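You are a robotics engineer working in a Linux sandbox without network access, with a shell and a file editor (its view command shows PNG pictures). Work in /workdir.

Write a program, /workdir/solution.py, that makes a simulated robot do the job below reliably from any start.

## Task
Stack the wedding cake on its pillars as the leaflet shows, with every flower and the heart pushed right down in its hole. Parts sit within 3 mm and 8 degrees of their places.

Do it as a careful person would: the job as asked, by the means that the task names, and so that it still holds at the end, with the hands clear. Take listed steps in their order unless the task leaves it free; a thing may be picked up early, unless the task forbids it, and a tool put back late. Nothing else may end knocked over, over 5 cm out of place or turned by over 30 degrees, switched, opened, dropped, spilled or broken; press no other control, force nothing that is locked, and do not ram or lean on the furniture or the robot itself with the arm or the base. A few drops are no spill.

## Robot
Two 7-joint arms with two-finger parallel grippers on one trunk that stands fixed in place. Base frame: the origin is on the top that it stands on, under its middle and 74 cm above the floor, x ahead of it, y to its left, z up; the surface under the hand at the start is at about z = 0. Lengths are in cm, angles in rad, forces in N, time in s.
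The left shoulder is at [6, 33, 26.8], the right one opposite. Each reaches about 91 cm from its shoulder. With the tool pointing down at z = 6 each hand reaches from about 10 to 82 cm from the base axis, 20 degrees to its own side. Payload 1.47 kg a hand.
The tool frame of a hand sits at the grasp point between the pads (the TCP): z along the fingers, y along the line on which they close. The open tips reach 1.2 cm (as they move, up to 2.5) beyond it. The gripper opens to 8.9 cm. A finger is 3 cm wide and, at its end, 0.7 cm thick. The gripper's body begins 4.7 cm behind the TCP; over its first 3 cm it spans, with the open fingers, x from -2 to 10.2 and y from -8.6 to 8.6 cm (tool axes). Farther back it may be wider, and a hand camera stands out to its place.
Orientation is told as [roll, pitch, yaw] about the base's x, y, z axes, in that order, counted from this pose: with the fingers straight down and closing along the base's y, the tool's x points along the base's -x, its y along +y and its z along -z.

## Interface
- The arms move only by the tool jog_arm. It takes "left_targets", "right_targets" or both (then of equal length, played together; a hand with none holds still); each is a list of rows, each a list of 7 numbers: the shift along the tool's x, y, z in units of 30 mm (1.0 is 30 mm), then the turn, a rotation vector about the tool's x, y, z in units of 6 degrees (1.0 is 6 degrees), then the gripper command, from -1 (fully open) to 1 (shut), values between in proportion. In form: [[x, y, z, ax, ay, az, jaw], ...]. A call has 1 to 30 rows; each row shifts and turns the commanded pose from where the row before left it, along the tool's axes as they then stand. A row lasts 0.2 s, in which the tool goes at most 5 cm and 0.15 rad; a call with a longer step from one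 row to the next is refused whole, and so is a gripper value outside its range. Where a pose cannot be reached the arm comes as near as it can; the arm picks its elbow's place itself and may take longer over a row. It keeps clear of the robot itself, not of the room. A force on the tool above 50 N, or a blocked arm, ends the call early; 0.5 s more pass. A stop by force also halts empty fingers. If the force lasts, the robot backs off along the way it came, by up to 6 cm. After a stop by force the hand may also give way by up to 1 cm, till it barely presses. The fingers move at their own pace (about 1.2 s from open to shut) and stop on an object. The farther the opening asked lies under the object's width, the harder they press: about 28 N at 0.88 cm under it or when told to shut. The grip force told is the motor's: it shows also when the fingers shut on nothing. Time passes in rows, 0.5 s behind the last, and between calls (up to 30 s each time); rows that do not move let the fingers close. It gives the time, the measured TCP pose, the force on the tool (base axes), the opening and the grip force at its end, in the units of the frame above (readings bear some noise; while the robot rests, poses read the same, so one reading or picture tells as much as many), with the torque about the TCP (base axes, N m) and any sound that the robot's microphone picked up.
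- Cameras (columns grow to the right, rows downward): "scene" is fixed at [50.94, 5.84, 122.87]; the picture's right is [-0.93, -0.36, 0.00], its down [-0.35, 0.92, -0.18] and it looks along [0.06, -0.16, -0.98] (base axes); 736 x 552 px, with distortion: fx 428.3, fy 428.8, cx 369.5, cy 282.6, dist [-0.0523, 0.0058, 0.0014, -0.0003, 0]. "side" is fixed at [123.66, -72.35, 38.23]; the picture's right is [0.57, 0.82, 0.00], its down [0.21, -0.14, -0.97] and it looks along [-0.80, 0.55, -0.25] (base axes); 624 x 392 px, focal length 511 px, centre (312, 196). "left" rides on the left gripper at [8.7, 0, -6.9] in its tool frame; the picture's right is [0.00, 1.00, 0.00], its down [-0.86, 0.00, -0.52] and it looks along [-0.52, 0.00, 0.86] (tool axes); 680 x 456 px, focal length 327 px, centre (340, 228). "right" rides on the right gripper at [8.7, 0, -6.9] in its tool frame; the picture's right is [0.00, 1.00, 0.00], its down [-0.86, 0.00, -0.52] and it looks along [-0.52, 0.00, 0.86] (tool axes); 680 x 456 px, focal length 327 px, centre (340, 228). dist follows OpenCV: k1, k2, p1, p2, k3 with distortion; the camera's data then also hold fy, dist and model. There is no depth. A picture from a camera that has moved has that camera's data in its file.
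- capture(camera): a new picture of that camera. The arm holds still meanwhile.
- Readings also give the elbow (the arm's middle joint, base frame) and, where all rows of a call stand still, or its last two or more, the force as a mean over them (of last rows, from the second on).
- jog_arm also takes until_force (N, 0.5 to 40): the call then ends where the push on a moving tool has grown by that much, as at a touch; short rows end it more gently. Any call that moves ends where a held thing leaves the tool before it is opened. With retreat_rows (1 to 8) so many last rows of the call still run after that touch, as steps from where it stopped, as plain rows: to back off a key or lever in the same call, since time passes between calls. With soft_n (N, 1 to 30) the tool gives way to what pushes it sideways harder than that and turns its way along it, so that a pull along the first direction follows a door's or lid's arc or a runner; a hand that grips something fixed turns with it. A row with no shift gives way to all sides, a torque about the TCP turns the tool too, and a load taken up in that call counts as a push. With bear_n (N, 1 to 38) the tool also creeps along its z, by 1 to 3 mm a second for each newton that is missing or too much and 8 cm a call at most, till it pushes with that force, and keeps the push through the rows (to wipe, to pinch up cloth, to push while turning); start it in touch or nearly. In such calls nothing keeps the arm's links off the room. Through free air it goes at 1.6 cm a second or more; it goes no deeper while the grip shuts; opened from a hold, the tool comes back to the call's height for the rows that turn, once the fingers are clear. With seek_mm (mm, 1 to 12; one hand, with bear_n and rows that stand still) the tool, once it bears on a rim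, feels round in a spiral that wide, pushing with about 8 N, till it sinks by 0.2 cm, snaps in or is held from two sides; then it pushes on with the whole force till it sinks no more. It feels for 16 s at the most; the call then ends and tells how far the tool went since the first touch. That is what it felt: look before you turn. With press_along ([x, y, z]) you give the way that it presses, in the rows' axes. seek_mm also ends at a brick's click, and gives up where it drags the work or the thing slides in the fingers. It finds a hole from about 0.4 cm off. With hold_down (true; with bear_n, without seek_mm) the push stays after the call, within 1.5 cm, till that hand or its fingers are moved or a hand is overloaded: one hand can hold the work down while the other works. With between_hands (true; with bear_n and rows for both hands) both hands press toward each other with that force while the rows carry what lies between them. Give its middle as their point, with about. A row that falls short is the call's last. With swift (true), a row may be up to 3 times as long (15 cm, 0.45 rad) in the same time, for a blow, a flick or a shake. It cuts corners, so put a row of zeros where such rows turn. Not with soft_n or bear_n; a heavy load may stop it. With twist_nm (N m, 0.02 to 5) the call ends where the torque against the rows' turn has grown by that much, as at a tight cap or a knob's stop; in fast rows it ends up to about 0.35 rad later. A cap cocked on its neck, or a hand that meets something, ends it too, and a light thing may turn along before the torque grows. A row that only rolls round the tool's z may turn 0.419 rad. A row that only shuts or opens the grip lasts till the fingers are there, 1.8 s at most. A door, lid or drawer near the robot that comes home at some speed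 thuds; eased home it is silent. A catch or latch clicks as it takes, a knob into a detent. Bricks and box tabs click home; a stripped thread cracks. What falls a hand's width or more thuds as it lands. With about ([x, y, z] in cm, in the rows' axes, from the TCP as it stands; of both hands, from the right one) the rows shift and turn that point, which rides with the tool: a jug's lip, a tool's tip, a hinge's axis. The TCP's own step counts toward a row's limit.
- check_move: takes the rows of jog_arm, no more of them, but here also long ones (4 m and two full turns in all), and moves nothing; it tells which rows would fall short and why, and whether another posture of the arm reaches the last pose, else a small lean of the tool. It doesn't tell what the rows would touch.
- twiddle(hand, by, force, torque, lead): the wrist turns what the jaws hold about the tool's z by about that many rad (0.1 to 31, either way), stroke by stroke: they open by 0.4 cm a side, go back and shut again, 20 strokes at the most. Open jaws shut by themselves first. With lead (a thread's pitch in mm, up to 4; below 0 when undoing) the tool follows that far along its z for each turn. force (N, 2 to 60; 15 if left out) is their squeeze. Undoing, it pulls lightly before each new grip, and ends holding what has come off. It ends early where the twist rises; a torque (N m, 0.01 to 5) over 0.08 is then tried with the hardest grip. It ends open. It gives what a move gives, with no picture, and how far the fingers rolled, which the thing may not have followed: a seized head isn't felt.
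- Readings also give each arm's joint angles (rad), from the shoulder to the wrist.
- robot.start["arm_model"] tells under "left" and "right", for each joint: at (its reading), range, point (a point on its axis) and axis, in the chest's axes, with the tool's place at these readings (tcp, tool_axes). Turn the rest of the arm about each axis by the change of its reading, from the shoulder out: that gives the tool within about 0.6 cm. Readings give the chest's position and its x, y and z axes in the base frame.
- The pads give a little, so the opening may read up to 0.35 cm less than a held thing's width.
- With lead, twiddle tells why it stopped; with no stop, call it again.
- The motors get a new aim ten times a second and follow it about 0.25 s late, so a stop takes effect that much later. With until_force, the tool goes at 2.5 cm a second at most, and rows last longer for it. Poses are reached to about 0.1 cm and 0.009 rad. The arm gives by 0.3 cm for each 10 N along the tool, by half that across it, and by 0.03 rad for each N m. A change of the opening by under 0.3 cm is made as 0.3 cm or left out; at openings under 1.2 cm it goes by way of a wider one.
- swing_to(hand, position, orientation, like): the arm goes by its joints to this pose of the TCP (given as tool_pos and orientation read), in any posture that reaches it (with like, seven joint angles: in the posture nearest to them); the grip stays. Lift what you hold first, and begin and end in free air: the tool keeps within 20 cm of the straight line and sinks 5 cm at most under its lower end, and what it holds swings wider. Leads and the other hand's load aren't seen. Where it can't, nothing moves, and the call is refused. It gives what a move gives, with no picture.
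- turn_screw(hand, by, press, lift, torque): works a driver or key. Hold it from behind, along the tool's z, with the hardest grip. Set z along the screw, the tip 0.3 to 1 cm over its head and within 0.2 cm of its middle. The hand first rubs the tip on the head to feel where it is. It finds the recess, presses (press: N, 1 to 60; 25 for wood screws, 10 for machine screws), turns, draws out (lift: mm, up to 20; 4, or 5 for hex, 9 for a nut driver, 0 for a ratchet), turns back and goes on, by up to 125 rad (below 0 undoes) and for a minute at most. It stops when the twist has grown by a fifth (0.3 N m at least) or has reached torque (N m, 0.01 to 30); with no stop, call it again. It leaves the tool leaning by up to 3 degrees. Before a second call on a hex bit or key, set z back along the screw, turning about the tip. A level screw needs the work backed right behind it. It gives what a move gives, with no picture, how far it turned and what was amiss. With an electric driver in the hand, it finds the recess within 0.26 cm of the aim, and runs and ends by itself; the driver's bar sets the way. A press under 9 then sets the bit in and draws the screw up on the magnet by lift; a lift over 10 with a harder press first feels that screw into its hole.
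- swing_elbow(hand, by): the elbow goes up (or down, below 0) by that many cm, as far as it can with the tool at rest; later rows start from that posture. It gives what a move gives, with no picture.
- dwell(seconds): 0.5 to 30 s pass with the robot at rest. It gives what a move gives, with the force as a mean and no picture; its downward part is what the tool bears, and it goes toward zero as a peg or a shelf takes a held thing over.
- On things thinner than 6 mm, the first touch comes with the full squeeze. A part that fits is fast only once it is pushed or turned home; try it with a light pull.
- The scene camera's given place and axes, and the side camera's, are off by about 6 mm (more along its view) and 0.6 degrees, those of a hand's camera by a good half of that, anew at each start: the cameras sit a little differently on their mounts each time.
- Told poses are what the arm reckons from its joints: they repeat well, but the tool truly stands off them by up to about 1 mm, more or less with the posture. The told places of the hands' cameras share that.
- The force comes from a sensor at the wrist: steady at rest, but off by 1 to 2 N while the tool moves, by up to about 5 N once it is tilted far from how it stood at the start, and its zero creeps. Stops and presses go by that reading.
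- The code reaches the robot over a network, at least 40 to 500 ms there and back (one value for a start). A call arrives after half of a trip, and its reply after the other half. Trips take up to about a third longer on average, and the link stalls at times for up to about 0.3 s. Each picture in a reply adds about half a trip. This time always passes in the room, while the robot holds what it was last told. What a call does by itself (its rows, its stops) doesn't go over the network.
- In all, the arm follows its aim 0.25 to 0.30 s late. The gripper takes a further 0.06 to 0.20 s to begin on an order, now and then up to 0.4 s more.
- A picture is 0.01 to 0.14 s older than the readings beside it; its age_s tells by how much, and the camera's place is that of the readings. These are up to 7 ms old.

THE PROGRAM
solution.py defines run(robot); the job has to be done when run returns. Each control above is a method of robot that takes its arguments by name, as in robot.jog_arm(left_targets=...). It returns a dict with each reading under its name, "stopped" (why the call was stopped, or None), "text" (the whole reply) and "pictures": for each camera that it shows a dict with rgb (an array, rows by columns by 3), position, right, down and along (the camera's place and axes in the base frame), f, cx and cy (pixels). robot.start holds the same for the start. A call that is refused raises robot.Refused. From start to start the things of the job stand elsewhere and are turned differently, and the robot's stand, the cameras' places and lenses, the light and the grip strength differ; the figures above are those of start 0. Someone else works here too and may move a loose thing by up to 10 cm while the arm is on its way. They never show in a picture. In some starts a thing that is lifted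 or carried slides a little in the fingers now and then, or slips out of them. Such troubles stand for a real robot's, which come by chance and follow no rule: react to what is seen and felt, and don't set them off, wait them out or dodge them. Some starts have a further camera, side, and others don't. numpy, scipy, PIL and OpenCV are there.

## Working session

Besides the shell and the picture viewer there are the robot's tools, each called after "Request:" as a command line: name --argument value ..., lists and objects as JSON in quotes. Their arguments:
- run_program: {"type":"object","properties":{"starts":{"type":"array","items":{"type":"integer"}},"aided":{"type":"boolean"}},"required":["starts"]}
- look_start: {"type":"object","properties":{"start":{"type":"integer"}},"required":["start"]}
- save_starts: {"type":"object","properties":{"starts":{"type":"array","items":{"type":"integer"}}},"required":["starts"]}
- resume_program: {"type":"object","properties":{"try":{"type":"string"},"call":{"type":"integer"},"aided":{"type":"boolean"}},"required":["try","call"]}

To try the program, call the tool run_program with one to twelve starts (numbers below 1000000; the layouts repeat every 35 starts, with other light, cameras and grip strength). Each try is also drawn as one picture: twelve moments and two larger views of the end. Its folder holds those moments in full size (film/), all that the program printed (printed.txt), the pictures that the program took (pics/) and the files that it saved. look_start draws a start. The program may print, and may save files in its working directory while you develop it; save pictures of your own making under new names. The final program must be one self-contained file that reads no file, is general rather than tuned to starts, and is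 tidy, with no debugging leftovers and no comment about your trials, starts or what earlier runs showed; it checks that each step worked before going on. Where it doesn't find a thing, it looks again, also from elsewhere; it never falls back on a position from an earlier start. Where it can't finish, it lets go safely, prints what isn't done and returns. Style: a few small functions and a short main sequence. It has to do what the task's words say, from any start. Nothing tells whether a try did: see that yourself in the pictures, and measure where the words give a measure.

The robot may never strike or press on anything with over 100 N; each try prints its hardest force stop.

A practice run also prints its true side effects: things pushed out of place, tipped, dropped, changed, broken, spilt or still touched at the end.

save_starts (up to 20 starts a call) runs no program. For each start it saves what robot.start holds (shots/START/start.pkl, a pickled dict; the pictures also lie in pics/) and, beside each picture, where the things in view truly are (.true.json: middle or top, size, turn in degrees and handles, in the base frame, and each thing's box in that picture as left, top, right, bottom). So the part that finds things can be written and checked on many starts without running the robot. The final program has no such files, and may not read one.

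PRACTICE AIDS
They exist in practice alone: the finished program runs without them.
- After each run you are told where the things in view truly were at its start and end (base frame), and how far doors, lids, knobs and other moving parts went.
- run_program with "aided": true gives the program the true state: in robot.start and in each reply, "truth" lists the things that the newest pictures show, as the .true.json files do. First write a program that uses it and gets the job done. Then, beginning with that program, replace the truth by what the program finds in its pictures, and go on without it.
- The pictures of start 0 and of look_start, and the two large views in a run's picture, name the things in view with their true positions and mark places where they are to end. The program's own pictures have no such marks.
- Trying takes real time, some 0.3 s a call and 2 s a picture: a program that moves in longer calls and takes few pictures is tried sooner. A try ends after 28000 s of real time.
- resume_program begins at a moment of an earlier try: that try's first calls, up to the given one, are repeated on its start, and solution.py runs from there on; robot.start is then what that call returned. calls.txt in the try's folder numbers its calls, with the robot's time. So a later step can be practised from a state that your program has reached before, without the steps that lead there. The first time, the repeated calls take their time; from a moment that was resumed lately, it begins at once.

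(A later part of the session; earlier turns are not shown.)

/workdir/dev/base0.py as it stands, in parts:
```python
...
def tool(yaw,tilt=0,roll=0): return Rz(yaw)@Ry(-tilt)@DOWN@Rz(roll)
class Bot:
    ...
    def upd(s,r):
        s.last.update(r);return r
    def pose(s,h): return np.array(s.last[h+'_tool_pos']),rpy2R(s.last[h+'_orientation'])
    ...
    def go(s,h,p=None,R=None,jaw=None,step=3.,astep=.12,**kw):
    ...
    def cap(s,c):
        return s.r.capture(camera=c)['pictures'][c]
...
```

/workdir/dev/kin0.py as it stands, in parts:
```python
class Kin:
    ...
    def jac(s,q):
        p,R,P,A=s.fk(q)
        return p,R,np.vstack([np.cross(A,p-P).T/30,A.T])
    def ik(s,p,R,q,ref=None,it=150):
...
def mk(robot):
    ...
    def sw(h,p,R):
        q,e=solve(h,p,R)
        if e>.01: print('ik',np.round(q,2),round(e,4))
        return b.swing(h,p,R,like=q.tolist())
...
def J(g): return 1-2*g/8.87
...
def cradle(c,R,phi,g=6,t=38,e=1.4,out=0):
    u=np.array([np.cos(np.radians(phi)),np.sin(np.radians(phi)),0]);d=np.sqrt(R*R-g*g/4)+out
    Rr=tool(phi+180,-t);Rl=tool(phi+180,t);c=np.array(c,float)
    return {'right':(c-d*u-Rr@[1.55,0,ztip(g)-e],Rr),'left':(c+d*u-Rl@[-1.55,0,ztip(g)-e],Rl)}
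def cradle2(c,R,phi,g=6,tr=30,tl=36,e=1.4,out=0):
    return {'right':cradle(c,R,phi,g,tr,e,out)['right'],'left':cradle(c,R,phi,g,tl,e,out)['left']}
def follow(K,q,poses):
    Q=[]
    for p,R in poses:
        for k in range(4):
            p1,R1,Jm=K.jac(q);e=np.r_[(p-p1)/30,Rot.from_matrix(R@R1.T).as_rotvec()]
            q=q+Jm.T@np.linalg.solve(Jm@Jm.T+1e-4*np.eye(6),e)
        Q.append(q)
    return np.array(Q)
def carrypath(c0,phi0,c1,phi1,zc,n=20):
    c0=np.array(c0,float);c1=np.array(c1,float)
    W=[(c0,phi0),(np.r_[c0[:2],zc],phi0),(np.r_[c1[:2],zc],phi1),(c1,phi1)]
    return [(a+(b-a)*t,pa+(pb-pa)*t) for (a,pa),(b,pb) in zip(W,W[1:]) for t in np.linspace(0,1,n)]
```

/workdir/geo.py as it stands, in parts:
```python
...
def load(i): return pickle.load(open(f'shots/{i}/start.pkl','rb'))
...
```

```bash
cd /workdir; cat > dev/feas.py <<'E'
import sys;sys.path.insert(0,'.')
exec(open('dev/base0.py').read());exec(open('dev/kin0.py').read())
from geo import *
class Fake: pass
f=Fake();f.start=load(0);b=mk(f)
np.set_printoptions(precision=2,suppress=True,linewidth=190)
for name,c0,R,phi0,c1,phi1,zc in [('mid0',(24,8,4),9.3,45,(47.6,-6.6,14.4),41,17),('mid18',(19.2,2.6,4),9.3,45,(43.6,-10.9,14.4),44,17),('mid21',(16.6,6.9,4),9.3,45,(35.4,-9.8,14.4),45,17),('mid23',(21.7,8.1,4),9.3,40,(46.6,-5.2,14.4),74,17),('mid3',(24.5,6.3,4),9.3,50,(50.4,-3.8,14.4),10,17),('top0',(24.3,28.3,4),6.8,65,(47.6,-6.6,26.5),61,29),('top21',(19.6,26.7,4),6.8,60,(35.4,-9.8,26.5),62,29)]:
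  for h,tr in (('right',18),('right',25),('left',20),('left',30)):
    K=b.K[h];P=[cradle(c,R,ph,t=tr)[h] for c,ph in carrypath(c0,phi0,c1,phi1,zc)]
    az=np.arctan2(*(P[0][0]-K.pt[0])[1::-1])*(1 if h=='right' else -1)
    Q=follow(K,K.ik(*P[0],[az,.1,0,2,0,1,0],it=60)[0],P)
    sv=min(np.linalg.svd(K.jac(q)[2],compute_uv=False)[-1] for q in Q[::3])
    m=min((Q-K.lim[:,0]).min(),(K.lim[:,1]-Q).min());
    print(name,h,tr,'sv %.2f m %.2f q1max %.2f'%(sv,m,Q[:,0].max()),Q[0],Q[19],Q[-1])
E
time python3 dev/feas.py
```

```text
mid0 right 18 sv 0.10 m 0.30 q1max 1.45 [ 1.19 -0.04 -0.02  2.81 -0.99  0.14  1.35] [ 1.45 -0.52 -0.13  2.77 -0.38  0.64  0.83] [ 1.23 -0.43 -0.8   2.72 -0.5   0.47  0.14]
mid0 right 25 sv 0.11 m 0.25 q1max 1.51 [ 1.2  -0.01 -0.03  2.76 -1.64  0.16  1.98] [ 1.51 -0.57 -0.19  2.85 -0.64  0.56  1.04] [ 1.29 -0.51 -0.94  2.79 -0.8   0.34  0.33]
mid0 left 20 sv 0.30 m 0.45 q1max 0.50 [ 0.5  -0.03 -0.05  2.71  0.55  0.66  0.76] [ 0.45 -0.38 -0.05  2.59  0.34  1.09  1.  ] [ 0.48  0.6  -0.02  1.46  0.35  1.24  1.04]
mid0 left 30 sv 0.28 m 0.53 q1max 0.44 [ 0.43  0.06 -0.08  2.63  0.67  0.82  0.57] [ 0.39 -0.29 -0.1   2.54  0.47  1.19  0.84] [ 0.43  0.68 -0.04  1.36  0.5   1.38  0.95]
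mid18 right 18 sv 0.10 m 0.11 q1max 1.64 [ 1.25 -0.24  0.02  3.01 -1.    0.17  1.46] [ 1.64 -0.82 -0.17  2.93 -0.45  0.83  1.01] [ 1.25 -0.83 -0.96  2.84 -0.87  0.72  0.25]
mid18 right 25 sv 0.09 m 0.03 q1max 1.43 [ 0.51 -0.41  0.98  3.12 -0.56 -0.1   1.29] [ 1.43 -0.9   0.13  3.03 -0.3   0.7   0.93] [ 0.96 -0.72 -0.76  2.96 -0.67  0.42  0.05]
mid18 left 20 sv 0.31 m 0.39 q1max 0.75 [ 0.75 -0.07 -0.06  2.76  0.66  0.58  0.9 ] [ 0.66 -0.45 -0.04  2.66  0.38  1.02  1.19] [ 0.62  0.51 -0.08  1.6   0.41  1.16  1.13]
mid18 left 30 sv 0.32 m 0.45 q1max 0.67 [ 0.67  0.   -0.09  2.71  0.82  0.73  0.66] [ 0.6  -0.38 -0.09  2.64  0.53  1.1   1.01] [ 0.57  0.57 -0.1   1.54  0.58  1.27  1.01]
mid21 right 18 sv 0.13 m 0.12 q1max 1.69 [ 1.42 -0.11  0.    2.87 -0.97  0.23  1.57] [ 1.69 -0.6  -0.11  2.81 -0.43  0.75  1.1 ] [ 1.15 -1.11 -0.74  3.04 -0.83  0.89  0.36]
mid21 right 25 sv 0.14 m 0.03 q1max 1.74 [ 1.45 -0.1  -0.    2.85 -1.43  0.27  2.04] [ 1.74 -0.64 -0.13  2.87 -0.64  0.7   1.29] [ 1.11 -1.3  -0.87  3.13 -1.04  0.89  0.4 ]
mid21 left 20 sv 0.29 m 0.24 q1max 0.70 [ 0.7  -0.22 -0.08  2.92  0.61  0.59  0.87] [ 0.57 -0.64 -0.04  2.78  0.35  1.11  1.15] [ 0.64  0.27 -0.    1.97  0.41  1.    1.18]
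mid21 left 30 sv 0.33 m 0.30 q1max 0.60 [ 0.6  -0.12 -0.11  2.85  0.77  0.74  0.62] [ 0.5  -0.55 -0.09  2.76  0.48  1.17  0.97] [ 0.6   0.32 -0.03  1.93  0.59  1.1   1.02]
mid23 right 18 sv 0.13 m 0.31 q1max 1.65 [ 1.31 -0.04 -0.01  2.79 -0.95  0.22  1.52] [ 1.52 -0.49 -0.08  2.75 -0.4   0.69  1.03] [ 1.65 -0.59 -1.32  2.52 -0.53  0.65 -0.56]
mid23 right 25 sv 0.14 m 0.22 q1max 1.67 [ 1.33 -0.02 -0.01  2.77 -1.43  0.25  2.  ] [ 1.57 -0.53 -0.11  2.81 -0.63  0.63  1.24] [ 1.67 -0.83 -1.41  2.56 -0.79  0.64 -0.44]
mid23 left 20 sv 0.36 m 0.43 q1max 0.55 [ 0.55 -0.06 -0.06  2.73  0.53  0.67  0.74] [ 0.49 -0.41 -0.05  2.61  0.33  1.11  0.97] [ 0.49  0.22 -0.04  2.05  0.47  0.86  1.44]
mid23 left 30 sv 0.41 m 0.51 q1max 0.47 [ 0.47  0.04 -0.09  2.65  0.65  0.83  0.55] [ 0.44 -0.31 -0.1   2.56  0.45  1.21  0.82] [ 0.46  0.24 -0.07  2.06  0.71  0.91  1.22]
mid3 right 18 sv 0.07 m 0.22 q1max 1.45 [ 1.08 -0.08 -0.03  2.88 -1.03  0.07  1.21] [ 1.45 -0.62 -0.2   2.84 -0.4   0.65  0.68] [ 1.12 -0.14 -0.41  2.53 -0.45  0.51  0.9 ]
mid3 right 25 sv 0.08 m 0.12 q1max 1.11 [-0.07 -0.25  1.37  3.03 -0.21 -0.24  0.68] [ 1.11 -0.69  0.19  2.96 -0.11  0.47  0.5 ] [ 0.41 -0.17  0.3   2.61 -0.52  0.35  1.  ]
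mid3 left 20 sv 0.01 m -0.57 q1max 0.54 [ 0.54 -0.04 -0.05  2.72  0.6   0.63  0.84] [ 0.47 -0.4  -0.05  2.61  0.37  1.05  1.1 ] [ 0.44  1.22  0.25  0.36 -0.01  1.84  0.73]
mid3 left 30 sv 0.06 m -133.05 q1max 36.21 [ 0.46  0.05 -0.08  2.65  0.75  0.78  0.62] [ 0.42 -0.32 -0.1   2.57  0.51  1.14  0.93] [ 28.73 130.46   6.6  -31.18 -21.98  21.15 -49.52]
top0 right 18 sv 0.26 m 0.79 q1max 1.32 [ 1.32  0.45 -0.03  2.16 -0.18  0.23  0.33] [ 1.29  0.05  0.03  1.89 -0.08  0.89  0.22] [ 0.99 -0.41 -0.53  2.37 -0.04  0.87 -0.58]
top0 right 25 sv 0.18 m 0.69 q1max 1.40 [ 1.4   0.45 -0.13  2.24 -0.36  0.02  0.52] [ 1.28 -0.01  0.04  2.03 -0.12  0.69  0.27] [ 1.03 -0.5  -0.61  2.47 -0.04  0.74 -0.61]
top0 left 20 sv 0.31 m 0.23 q1max 0.05 [-0.24 -0.26 -0.07  2.93  0.35  0.75  0.54] [-0.3  -0.72 -0.06  2.46  0.21  1.65  0.79] [0.05 0.31 0.52 1.62 0.21 1.24 1.54]
top0 left 30 sv 0.33 m 0.34 q1max 0.04 [-0.3  -0.11 -0.1   2.81  0.43  0.89  0.38] [-0.35 -0.6  -0.1   2.41  0.28  1.73  0.7 ] [0.04 0.32 0.45 1.64 0.41 1.25 1.4 ]
top21 right 18 sv 0.23 m 0.48 q1max 1.43 [ 1.43  0.4  -0.04  2.23 -0.38  0.24  0.7 ] [ 1.37 -0.02  0.06  1.97 -0.15  0.9   0.46] [ 1.05 -0.96 -0.48  2.68 -0.31  1.07 -0.27]
top21 right 25 sv 0.15 m 0.38 q1max 1.44 [ 1.44  0.4  -0.11  2.25 -0.88  0.1   1.16] [ 1.25 -0.08  0.18  2.1  -0.22  0.73  0.52] [ 0.98 -1.05 -0.49  2.78 -0.28  0.96 -0.33]
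top21 left 20 sv 0.31 m 0.09 q1max -0.11 [-0.2  -0.44 -0.09  3.07  0.29  0.79  0.54] [-0.26 -0.88 -0.07  2.54  0.19  1.73  0.76] [-0.11 -0.03  0.78  2.    0.4   1.13  1.59]
top21 left 30 sv 0.36 m 0.21 q1max -0.07 [-0.26 -0.24 -0.12  2.95  0.38  0.89  0.37] [-0.32 -0.75 -0.1   2.5   0.25  1.8   0.68] [-0.07 -0.03  0.68  2.04  0.6   1.13  1.42]
real	0m2.757s
user	0m2.598s
sys	0m0.097s
```

```bash
cd /workdir; cat >> dev/kin0.py <<'E'
def pol(C,r,a): return np.array(C[:2])+r*np.array([np.cos(np.radians(a)),np.sin(np.radians(a))])
def both(b,path,step=1.5,check=False,**kw):
    """path: list of {hand:(p,R)}"""
    rows={'left':[],'right':[]};cur={h:b.pose(h) for h in rows}
    for w in path:
        n=max(max(len(b.rows(*cur[h],*w[h],0,step,.05)) for h in rows),1)
        for h in rows: rows[h]+=b.rows(*cur[h],*w[h],b.jaw[h],n=n)
        cur=w
    if check:
        print(b.r.check_move(left_targets=rows['left'][:30],right_targets=rows['right'][:30])['text'])
    for i in range(0,len(rows['left']),30):
        r=b.upd(b.r.jog_arm(left_targets=rows['left'][i:i+30],right_targets=rows['right'][i:i+30],**kw))
        if r['stopped']: break
    for h in rows:
        p1,R1=b.pose(h);p,R=cur[h]
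        print(' ',h[0],'err',np.round(p1-p,2),np.round(np.degrees(Rot.from_matrix(R1@R.T).as_rotvec()),1),'F',r[h+'_contact_force'],'q',np.round(r[h+'_joint angles'],2))
    if r['stopped']: print(r['stopped'])
    return r
def pillar(b,xy,ztop,tgt,zsurf,depth):
    R=tool(180);z=ztop-.4;L=ztop-.8
    b.sw('right',[*xy,zsurf+L+2],R)
    b.go('right',[*xy,z+4],R,jaw=J(3.2));b.go('right',[*xy,z],R,step=1.5);b.go('right',jaw=J(1.3))
    b.go('right',[*xy,z+3],R,step=1);b.go('right',[*xy,zsurf+L+7],R);b.go('right',[*tgt,zsurf+L+7],R);b.go('right',[*tgt,zsurf+L],R);b.go('right',[*tgt,zsurf+L],R)
    b.go('right',[*tgt,zsurf+L-depth-1.2],R,step=.5,until_force=8);b.go('right',jaw=J(3.2));b.go('right',[*tgt,zsurf+L],R)
E
cat > dev/e4.py <<'E'
def run(robot):
    b=mk(robot);C=(47.58,-6.53)
    b.sw('left',[35,40,35],tool(180))
    b.sw('right',[50,-25,32],tool(180))
    for xy,a in (((57,-32.1),-132.55),((61.2,-36.3),-12.55),((65.5,-40.6),107.45)): pillar(b,xy,13.9,pol(C,5.98,a),8.7,7.5)
    print('PILLARS DONE')
    carry(b)
def carry(b):
    M=np.array([24.07,8.03,4.]);phi=45;dphi=-132.55+128.7;g=6
    def at(c,ph,out=0): return cradle2(c,9.3,ph,g,18,28,1.6,out)
    w=at(M+[0,0,12],phi,1.5)
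    for h in w: b.sw(h,*w[h]);b.jaw[h]=J(g)
    both(b,[at(M,phi,1.5)],check=True)
    b.cap('left');b.cap('right');b.cap('side')
    for o in (.6,.3,.15,0,-.1,-.2):
        print('out',o);both(b,[at(M,phi,o)],step=.3)
    for dz in (.3,.6,1,2):
        print('dz',dz);both(b,[at(M+[0,0,dz],phi,-.2)],step=.3)
    b.cap('left');b.cap('right');b.cap('side')
    D=np.array([47.58,-6.53,17.5])
    both(b,[at(np.r_[M[:2],D[2]],phi,-.2)],check=True)
    for t in (.33,.66,1):
        both(b,[at(np.r_[M[:2]*(1-t)+D[:2]*t,D[2]],phi+dphi*t,-.2)],check=True)
    b.cap('left');b.cap('right');b.cap('side');b.cap('scene')
    for z in (15.8,15.4,15.1,14.8,14.5,14.3,14.1):
        print('z',z);both(b,[at(np.r_[D[:2],z],phi+dphi,-.2)],step=.3)
        if z==15.8: b.cap('left')
    both(b,[at(np.r_[D[:2],14.1],phi+dphi,2)],step=.3)
    b.cap('left');b.cap('side')
E
cat dev/base0.py dev/kin0.py dev/e4.py > solution.py
```

```text
(no output)
```

Request:
run_program --starts '[0]'

```text
start 0: the program ran to its end; ended at 119 s after 81 calls; force stops 0; side effects: none; picture: runs/006_start0/film.png
truly, at the start (base frame, cm): bottom cake tier middle [47.6, -6.6, 4.4], turned 138.0 degrees; large sugar rose middle [69.4, -36.6, 3.6], turned 135.0 degrees; large sugar rose middle [65.2, -32.4, 3.6], turned 135.0 degrees; large sugar rose middle [61.0, -28.1, 3.6], turned 135.0 degrees; long cake pillar middle [65.5, -40.6, 7.4], turned 135.0 degrees; long cake pillar middle [61.2, -36.3, 7.4], turned 135.0 degrees; long cake pillar middle [57.0, -32.1, 7.4], turned 135.0 degrees; middle cake tier middle [24.1, 8.0, 7.0], turned 142.0 degrees; small sugar rose middle [73.4, -32.7, 3.4], turned 135.0 degrees; small sugar rose middle [69.2, -28.4, 3.4], turned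 135.0 degrees; small sugar rose middle [64.9, -24.2, 3.4], turned 135.0 degrees; short cake pillar middle [60.7, -19.9, 6.6], turned 135.0 degrees; short cake pillar middle [56.7, -23.9, 6.6], turned 135.0 degrees; short cake pillar middle [52.8, -27.9, 6.6], turned 135.0 degrees; top cake tier middle [24.3, 28.3, 6.7], turned 142.0 degrees; yellow sugar daisy middle [77.4, -28.7, 3.2], turned 135.0 degrees
truly, at the end (base frame, cm): bottom cake tier middle [47.6, -6.6, 4.4], turned 138.0 degrees; large sugar rose middle [69.4, -36.6, 3.6], turned 135.0 degrees; large sugar rose middle [65.2, -32.4, 3.6], turned 135.0 degrees; large sugar rose middle [61.0, -28.1, 3.6], turned 135.0 degrees; long cake pillar middle [45.8, -0.9, 7.8], turned 135.0 degrees; long cake pillar middle [53.5, -7.9, 7.8], turned 136.0 degrees; long cake pillar middle [43.6, -11.0, 7.8], turned 133.0 degrees; middle cake tier middle [47.6, -6.6, 17.3], turned 138.0 degrees; small sugar rose middle [73.4, -32.7, 3.4], turned 135.0 degrees; small sugar rose middle [69.2, -28.4, 3.4], turned 135.0 degrees; small sugar rose middle [64.9, -24.2, 3.4], turned 135.0 degrees; short cake pillar middle [60.7, -19.9, 6.6], turned 135.0 degrees; short cake pillar middle [56.7, -23.9, 6.6], turned 135.0 degrees; short cake pillar middle [52.8, -27.9, 6.6], turned 135.0 degrees; top cake tier middle [24.3, 28.3, 6.7], turned 142.0 degrees; yellow sugar daisy middle [77.4, -28.7, 3.2], turned 135.0 degrees
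.4, -1.8] q [ 1.23 -0.51  0.1   2.76 -0.2   0.63  0.69]
every row is in reach
  l err [0.05 0.09 0.  ] [0.1 0.2 0.1] F [3.4, 6.1, -1.5] q [ 0.29 -0.    0.08  2.23  0.48  1.18  0.89]
  r err [-0.07  0.03 -0.06] [ 0.2  0.2 -0.2] F [-4.1, -5.4, -2.2] q [ 1.12 -0.58 -0.09  2.82 -0.23  0.6   0.45]
every row is in reach
  l err [ 0.02  0.14 -0.11] [ 0.5 -0.2  0.1] F [4.4, 6.4, -2.0] q [0.32 0.29 0.09 1.87 0.44 1.23 0.96]
  r err [0.01 0.04 0.11] [-0.   0.2  0.1] F [-4.5, -6.1, -1.9] q [ 1.02 -0.55 -0.28  2.79 -0.27  0.58  0.21]
every row is in reach
  l err [0.07 0.11 0.03] [-0.2  0.1  0.2] F [3.9, 6.0, -1.6] q [0.34 0.62 0.1  1.36 0.39 1.38 1.03]
  r err [0.   0.03 0.04] [ 0.3 -0.2  0. ] F [-3.8, -5.7, -2.0] q [ 1.   -0.44 -0.52  2.69 -0.27  0.54 -0.02]
z 15.8
  l err [0.08 0.03 0.03] [ 0.1 -0.2 -0.3] F [4.9, 6.5, -1.6] q [0.35 0.64 0.1  1.38 0.39 1.35 1.02]
  r err [0.01 0.04 0.04] [-0.2  0.  -0.2] F [-4.7, -6.1, -2.4] q [ 1.   -0.39 -0.52  2.7  -0.26  0.48 -0.02]
z 15.4
  l err [0.04 0.11 0.06] [ 0.1 -0.   0.3] F [6.0, 7.2, -1.3] q [0.35 0.64 0.1  1.39 0.39 1.34 1.02]
  r err [ 0.    0.01 -0.05] [-0.3  0.1 -0. ] F [-5.7, -6.9, -2.0] q [ 1.   -0.38 -0.53  2.71 -0.26  0.47 -0.03]
z 15.1
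  l err [ 0.03  0.03 -0.02] [-0.2  0.1  0. ] F [5.6, 7.1, -1.5] q [0.35 0.65 0.1  1.39 0.39 1.33 1.01]
  r err [-0.01 -0.    0.09] [0.  0.1 0.1] F [-5.6, -7.0, -1.8] q [ 1.   -0.37 -0.54  2.72 -0.25  0.46 -0.04]
z 14.8
  l err [ 0.05 -0.02  0.03] [-0.2  0.  -0.1] F [5.9, 7.6, -1.4] q [0.35 0.65 0.11 1.4  0.4  1.32 1.01]
  r err [-0.02 -0.07 -0.07] [ 0.1 -0.3  0. ] F [-5.9, -7.5, -1.7] q [ 1.   -0.36 -0.54  2.73 -0.26  0.43 -0.04]
z 14.5
  l err [ 0.04  0.05 -0.01] [ 0.6 -0.1  0.1] F [6.2, 8.6, -0.6] q [0.35 0.65 0.1  1.4  0.39 1.32 1.02]
  r err [0.02 0.02 0.05] [-0.   0.1 -0. ] F [-6.3, -8.6, -0.1] q [ 1.01 -0.35 -0.55  2.72 -0.25  0.43 -0.04]
z 14.3
  l err [ 0.1  -0.02  0.11] [-0.3  0.2 -0.1] F [6.7, 8.2, 0.1] q [0.34 0.66 0.11 1.4  0.4  1.32 1.  ]
  r err [0.05 0.04 0.2 ] [ 0.1 -0.3 -0.3] F [-7.2, -8.3, 2.9] q [ 1.   -0.35 -0.54  2.73 -0.25  0.42 -0.04]
z 14.1
  l err [-0.12 -0.15  0.05] [-0.2  0.1  0.4] F [6.2, 5.7, 0.4] q [0.35 0.65 0.11 1.42 0.4  1.3  1.01]
  r err [-0.01  0.04 -0.09] [ 0.2 -0.1  0.4] F [-4.7, -3.9, -1.1] q [ 1.01 -0.34 -0.55  2.73 -0.24  0.4  -0.06]
  l err [-0.43 -0.6  -0.11] [-0.3  0.2 -0.3] F [0.0, 0.0, 0.4] q [0.33 0.69 0.1  1.35 0.39 1.34 0.99]
  r err [0.17 0.27 0.21] [ 0.2 -0.2  0.4] F [0.2, 0.2, 0.2] q [ 0.96 -0.42 -0.52  2.79 -0.29  0.43 -0.04]
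```

```bash
cd /workdir && ls && cat dev/base0.py dev/kin0.py dev/e4.py
```

```text
dev
geo.py
montage.py
pics
runs
shots
solution.py
start0
tmp
import numpy as np, cv2, time, pickle
from scipy.spatial.transform import Rotation as Rot
DOWN=np.diag([-1.,1.,-1.])
def rpy2R(o): return Rot.from_euler('xyz',o).as_matrix()@DOWN
def R2rpy(R): return Rot.from_matrix(R@DOWN).as_euler('xyz')
def Rz(d): return Rot.from_euler('z',d,degrees=True).as_matrix()
def Ry(d): return Rot.from_euler('y',d,degrees=True).as_matrix()
def Rx(d): return Rot.from_euler('x',d,degrees=True).as_matrix()
def tool(yaw,tilt=0,roll=0): return Rz(yaw)@Ry(-tilt)@DOWN@Rz(roll)
class Bot:
    def __init__(s,robot):
        s.r=robot;s.last=dict(robot.start);s.jaw={'left':-1,'right':-1}
    def upd(s,r):
        s.last.update(r);return r
    def pose(s,h): return np.array(s.last[h+'_tool_pos']),rpy2R(s.last[h+'_orientation'])
    def rows(s,p0,R0,p1,R1,jaw,step=3.,astep=.12,n=None):
        rv=Rot.from_matrix(R0.T@R1).as_rotvec()
        n=n or max(1,int(np.ceil(max(np.linalg.norm(p1-p0)/step,np.linalg.norm(rv)/astep))))
        out=[]
        for i in range(n):
            R=R0@Rot.from_rotvec(rv*i/n).as_matrix()
            out.append([*(R.T@(p1-p0)/n/3).tolist(),*(np.degrees(rv/n)/6).tolist(),float(jaw)])
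        return out
    def go(s,h,p=None,R=None,jaw=None,step=3.,astep=.12,**kw):
        p0,R0=s.pose(h);p=p0 if p is None else np.array(p,float);R=R0 if R is None else R
        if jaw is not None: s.jaw[h]=jaw
        rows=s.rows(p0,R0,p,R,s.jaw[h],step,astep)
        for i in range(0,len(rows),30):
            r=s.upd(s.r.jog_arm(**{h+'_targets':rows[i:i+30]},**kw))
            if r['stopped']: break
        p1,R1=s.pose(h)
        print(h,'go',np.round(p,2),'err',np.round(p1-p,2),np.round(np.degrees(Rot.from_matrix(R1@R.T).as_rotvec()),1),'F',r[h+'_contact_force'],'gap',r[h+'_finger_gap'],r['stopped'],'q',r[h+'_joint angles'])
        return r
    def swing(s,h,p,R,**kw):
        try:
            r=s.upd(s.r.swing_to(hand=h,position=[float(v) for v in p],orientation=R2rpy(R).tolist(),**kw))
            print(h,'swing',np.round(p,1),r[h+'_tool_pos'],r['stopped'],'q',r[h+'_joint angles'])
            return r
        except s.r.Refused as e: print('refused',e)
    def cap(s,c):
        return s.r.capture(camera=c)['pictures'][c]
def campose(at,dist,yaw,pitch):
    """tool pose so that camera looks at `at` from dist; pitch = degrees below horizontal"""
    R=tool(yaw,(90-pitch)-31.1)
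    along=R@np.array([-.5165,0,.8563])
    return np.array(at)-along*dist-R@np.array([8.7,0,-6.9]),R
class Kin:
    def __init__(s,m,chest=(0,0,26.8)):
        s.q0=np.array(m['at']);s.lim=np.array(m['range']);s.pt=np.array(m['point'])+chest
        s.ax=np.array(m['axis']);s.ax/=np.linalg.norm(s.ax,axis=1)[:,None]
        s.tcp=np.array(m['tcp'])+chest
        u,_,v=np.linalg.svd(np.array(m['tool_axes']).T);s.R=u@v
        s.K=np.array([np.cross(np.eye(3),a) for a in s.ax])
    def fk(s,q):
        R=np.eye(3);t=np.zeros(3);P=[];A=[]
        for i in range(7):
            P.append(R@s.pt[i]+t);A.append(R@s.ax[i])
            d=q[i]-s.q0[i];K=s.K[i];Ri=np.eye(3)+np.sin(d)*K+(1-np.cos(d))*K@K
            t=t+R@(s.pt[i]-Ri@s.pt[i]);R=R@Ri
        return R@s.tcp+t,R@s.R,np.array(P),np.array(A)
    def jac(s,q):
        p,R,P,A=s.fk(q)
        return p,R,np.vstack([np.cross(A,p-P).T/30,A.T])
    def ik(s,p,R,q,ref=None,it=150):
        q=np.array(q,float);ref=q.copy() if ref is None else np.array(ref)
        for k in range(it):
            p1,R1,J=s.jac(q)
            e=np.r_[(p-p1)/30,Rot.from_matrix(R@R1.T).as_rotvec()]
            Ji=J.T@np.linalg.inv(J@J.T+1e-3*np.eye(6))
            dq=Ji@e+(np.eye(7)-np.linalg.pinv(J)@J)@((ref-q)*[1,.3,2,0,.3,.1,0.])*.2*(k<it-20)
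            dq*=min(1,.3/(np.abs(dq).max()+1e-9))
            q=np.clip(q+dq,s.lim[:,0]+.05,s.lim[:,1]-.05)
        return q,np.linalg.norm(e)
def mk(robot):
    b=Bot(robot)
    K={h:Kin(robot.start['arm_model'][h]) for h in('left','right')}
    def solve(h,p,R):
        p=np.array(p,float);w=p-R[:,2]*24
        sh=K[h].pt[0];az=np.arctan2(w[1]-sh[1],w[0]-sh[0])*(1 if h=='right' else -1)
        best=None
        for q7 in (0,-2,2):
          for q5 in (0,1.5,-1.5):
            q,e=K[h].ik(p,R,[az,.1,0,1.3,q5,1.2,q7],it=60)
            c=e*100+abs(q[4])*.3+abs(q[2])+max(0,abs(q[6])-2)
            if best is None or c<best[0]: best=(c,q,e)
        return best[1],best[2]
    def sw(h,p,R):
        q,e=solve(h,p,R)
        if e>.01: print('ik',np.round(q,2),round(e,4))
        return b.swing(h,p,R,like=q.tolist())
    b.sw=sw;b.K=K;b.solve=solve
    return b
def J(g): return 1-2*g/8.87
def short(r,h): return (r[h+'_tool_pos'],r[h+'_contact_force'],r[h+'_moment'],r[h+'_finger_gap'],r[h+'_finger_force'],r['stopped'])
def ztip(g): return -3+5.5*np.sqrt(1-((g/2-.9)/5.5)**2)
def cradle(c,R,phi,g=6,t=38,e=1.4,out=0):
    u=np.array([np.cos(np.radians(phi)),np.sin(np.radians(phi)),0]);d=np.sqrt(R*R-g*g/4)+out
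    Rr=tool(phi+180,-t);Rl=tool(phi+180,t);c=np.array(c,float)
    return {'right':(c-d*u-Rr@[1.55,0,ztip(g)-e],Rr),'left':(c+d*u-Rl@[-1.55,0,ztip(g)-e],Rl)}
def cradle2(c,R,phi,g=6,tr=30,tl=36,e=1.4,out=0):
    return {'right':cradle(c,R,phi,g,tr,e,out)['right'],'left':cradle(c,R,phi,g,tl,e,out)['left']}
def follow(K,q,poses):
    Q=[]
    for p,R in poses:
        for k in range(4):
            p1,R1,Jm=K.jac(q);e=np.r_[(p-p1)/30,Rot.from_matrix(R@R1.T).as_rotvec()]
            q=q+Jm.T@np.linalg.solve(Jm@Jm.T+1e-4*np.eye(6),e)
        Q.append(q)
    return np.array(Q)
def carrypath(c0,phi0,c1,phi1,zc,n=20):
    c0=np.array(c0,float);c1=np.array(c1,float)
    W=[(c0,phi0),(np.r_[c0[:2],zc],phi0),(np.r_[c1[:2],zc],phi1),(c1,phi1)]
    return [(a+(b-a)*t,pa+(pb-pa)*t) for (a,pa),(b,pb) in zip(W,W[1:]) for t in np.linspace(0,1,n)]
def pol(C,r,a): return np.array(C[:2])+r*np.array([np.cos(np.radians(a)),np.sin(np.radians(a))])
def both(b,path,step=1.5,check=False,**kw):
    """path: list of {hand:(p,R)}"""
    rows={'left':[],'right':[]};cur={h:b.pose(h) for h in rows}
    for w in path:
        n=max(max(len(b.rows(*cur[h],*w[h],0,step,.05)) for h in rows),1)
        for h in rows: rows[h]+=b.rows(*cur[h],*w[h],b.jaw[h],n=n)
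        cur=w
    if check:
        print(b.r.check_move(left_targets=rows['left'][:30],right_targets=rows['right'][:30])['text'])
    for i in range(0,len(rows['left']),30):
        r=b.upd(b.r.jog_arm(left_targets=rows['left'][i:i+30],right_targets=rows['right'][i:i+30],**kw))
        if r['stopped']: break
    for h in rows:
        p1,R1=b.pose(h);p,R=cur[h]
        print(' ',h[0],'err',np.round(p1-p,2),np.round(np.degrees(Rot.from_matrix(R1@R.T).as_rotvec()),1),'F',r[h+'_contact_force'],'q',np.round(r[h+'_joint angles'],2))
    if r['stopped']: print(r['stopped'])
    return r
def pillar(b,xy,ztop,tgt,zsurf,depth):
    R=tool(180);z=ztop-.4;L=ztop-.8
    b.sw('right',[*xy,zsurf+L+2],R)
    b.go('right',[*xy,z+4],R,jaw=J(3.2));b.go('right',[*xy,z],R,step=1.5);b.go('right',jaw=J(1.3))
    b.go('right',[*xy,z+3],R,step=1);b.go('right',[*xy,zsurf+L+7],R);b.go('right',[*tgt,zsurf+L+7],R);b.go('right',[*tgt,zsurf+L],R);b.go('right',[*tgt,zsurf+L],R)
    b.go('right',[*tgt,zsurf+L-depth-1.2],R,step=.5,until_force=8);b.go('right',jaw=J(3.2));b.go('right',[*tgt,zsurf+L],R)
def run(robot):
    b=mk(robot);C=(47.58,-6.53)
    b.sw('left',[35,40,35],tool(180))
    b.sw('right',[50,-25,32],tool(180))
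    for xy,a in (((57,-32.1),-132.55),((61.2,-36.3),-12.55),((65.5,-40.6),107.45)): pillar(b,xy,13.9,pol(C,5.98,a),8.7,7.5)
    print('PILLARS DONE')
    carry(b)
def carry(b):
    M=np.array([24.07,8.03,4.]);phi=45;dphi=-132.55+128.7;g=6
    def at(c,ph,out=0): return cradle2(c,9.3,ph,g,18,28,1.6,out)
    w=at(M+[0,0,12],phi,1.5)
    for h in w: b.sw(h,*w[h]);b.jaw[h]=J(g)
    both(b,[at(M,phi,1.5)],check=True)
    b.cap('left');b.cap('right');b.cap('side')
    for o in (.6,.3,.15,0,-.1,-.2):
        print('out',o);both(b,[at(M,phi,o)],step=.3)
    for dz in (.3,.6,1,2):
        print('dz',dz);both(b,[at(M+[0,0,dz],phi,-.2)],step=.3)
    b.cap('left');b.cap('right');b.cap('side')
    D=np.array([47.58,-6.53,17.5])
    both(b,[at(np.r_[M[:2],D[2]],phi,-.2)],check=True)
    for t in (.33,.66,1):
        both(b,[at(np.r_[M[:2]*(1-t)+D[:2]*t,D[2]],phi+dphi*t,-.2)],check=True)
    b.cap('left');b.cap('right');b.cap('side');b.cap('scene')
    for z in (15.8,15.4,15.1,14.8,14.5,14.3,14.1):
        print('z',z);both(b,[at(np.r_[D[:2],z],phi+dphi,-.2)],step=.3)
        if z==15.8: b.cap('left')
    both(b,[at(np.r_[D[:2],14.1],phi+dphi,2)],step=.3)
    b.cap('left');b.cap('side')
```

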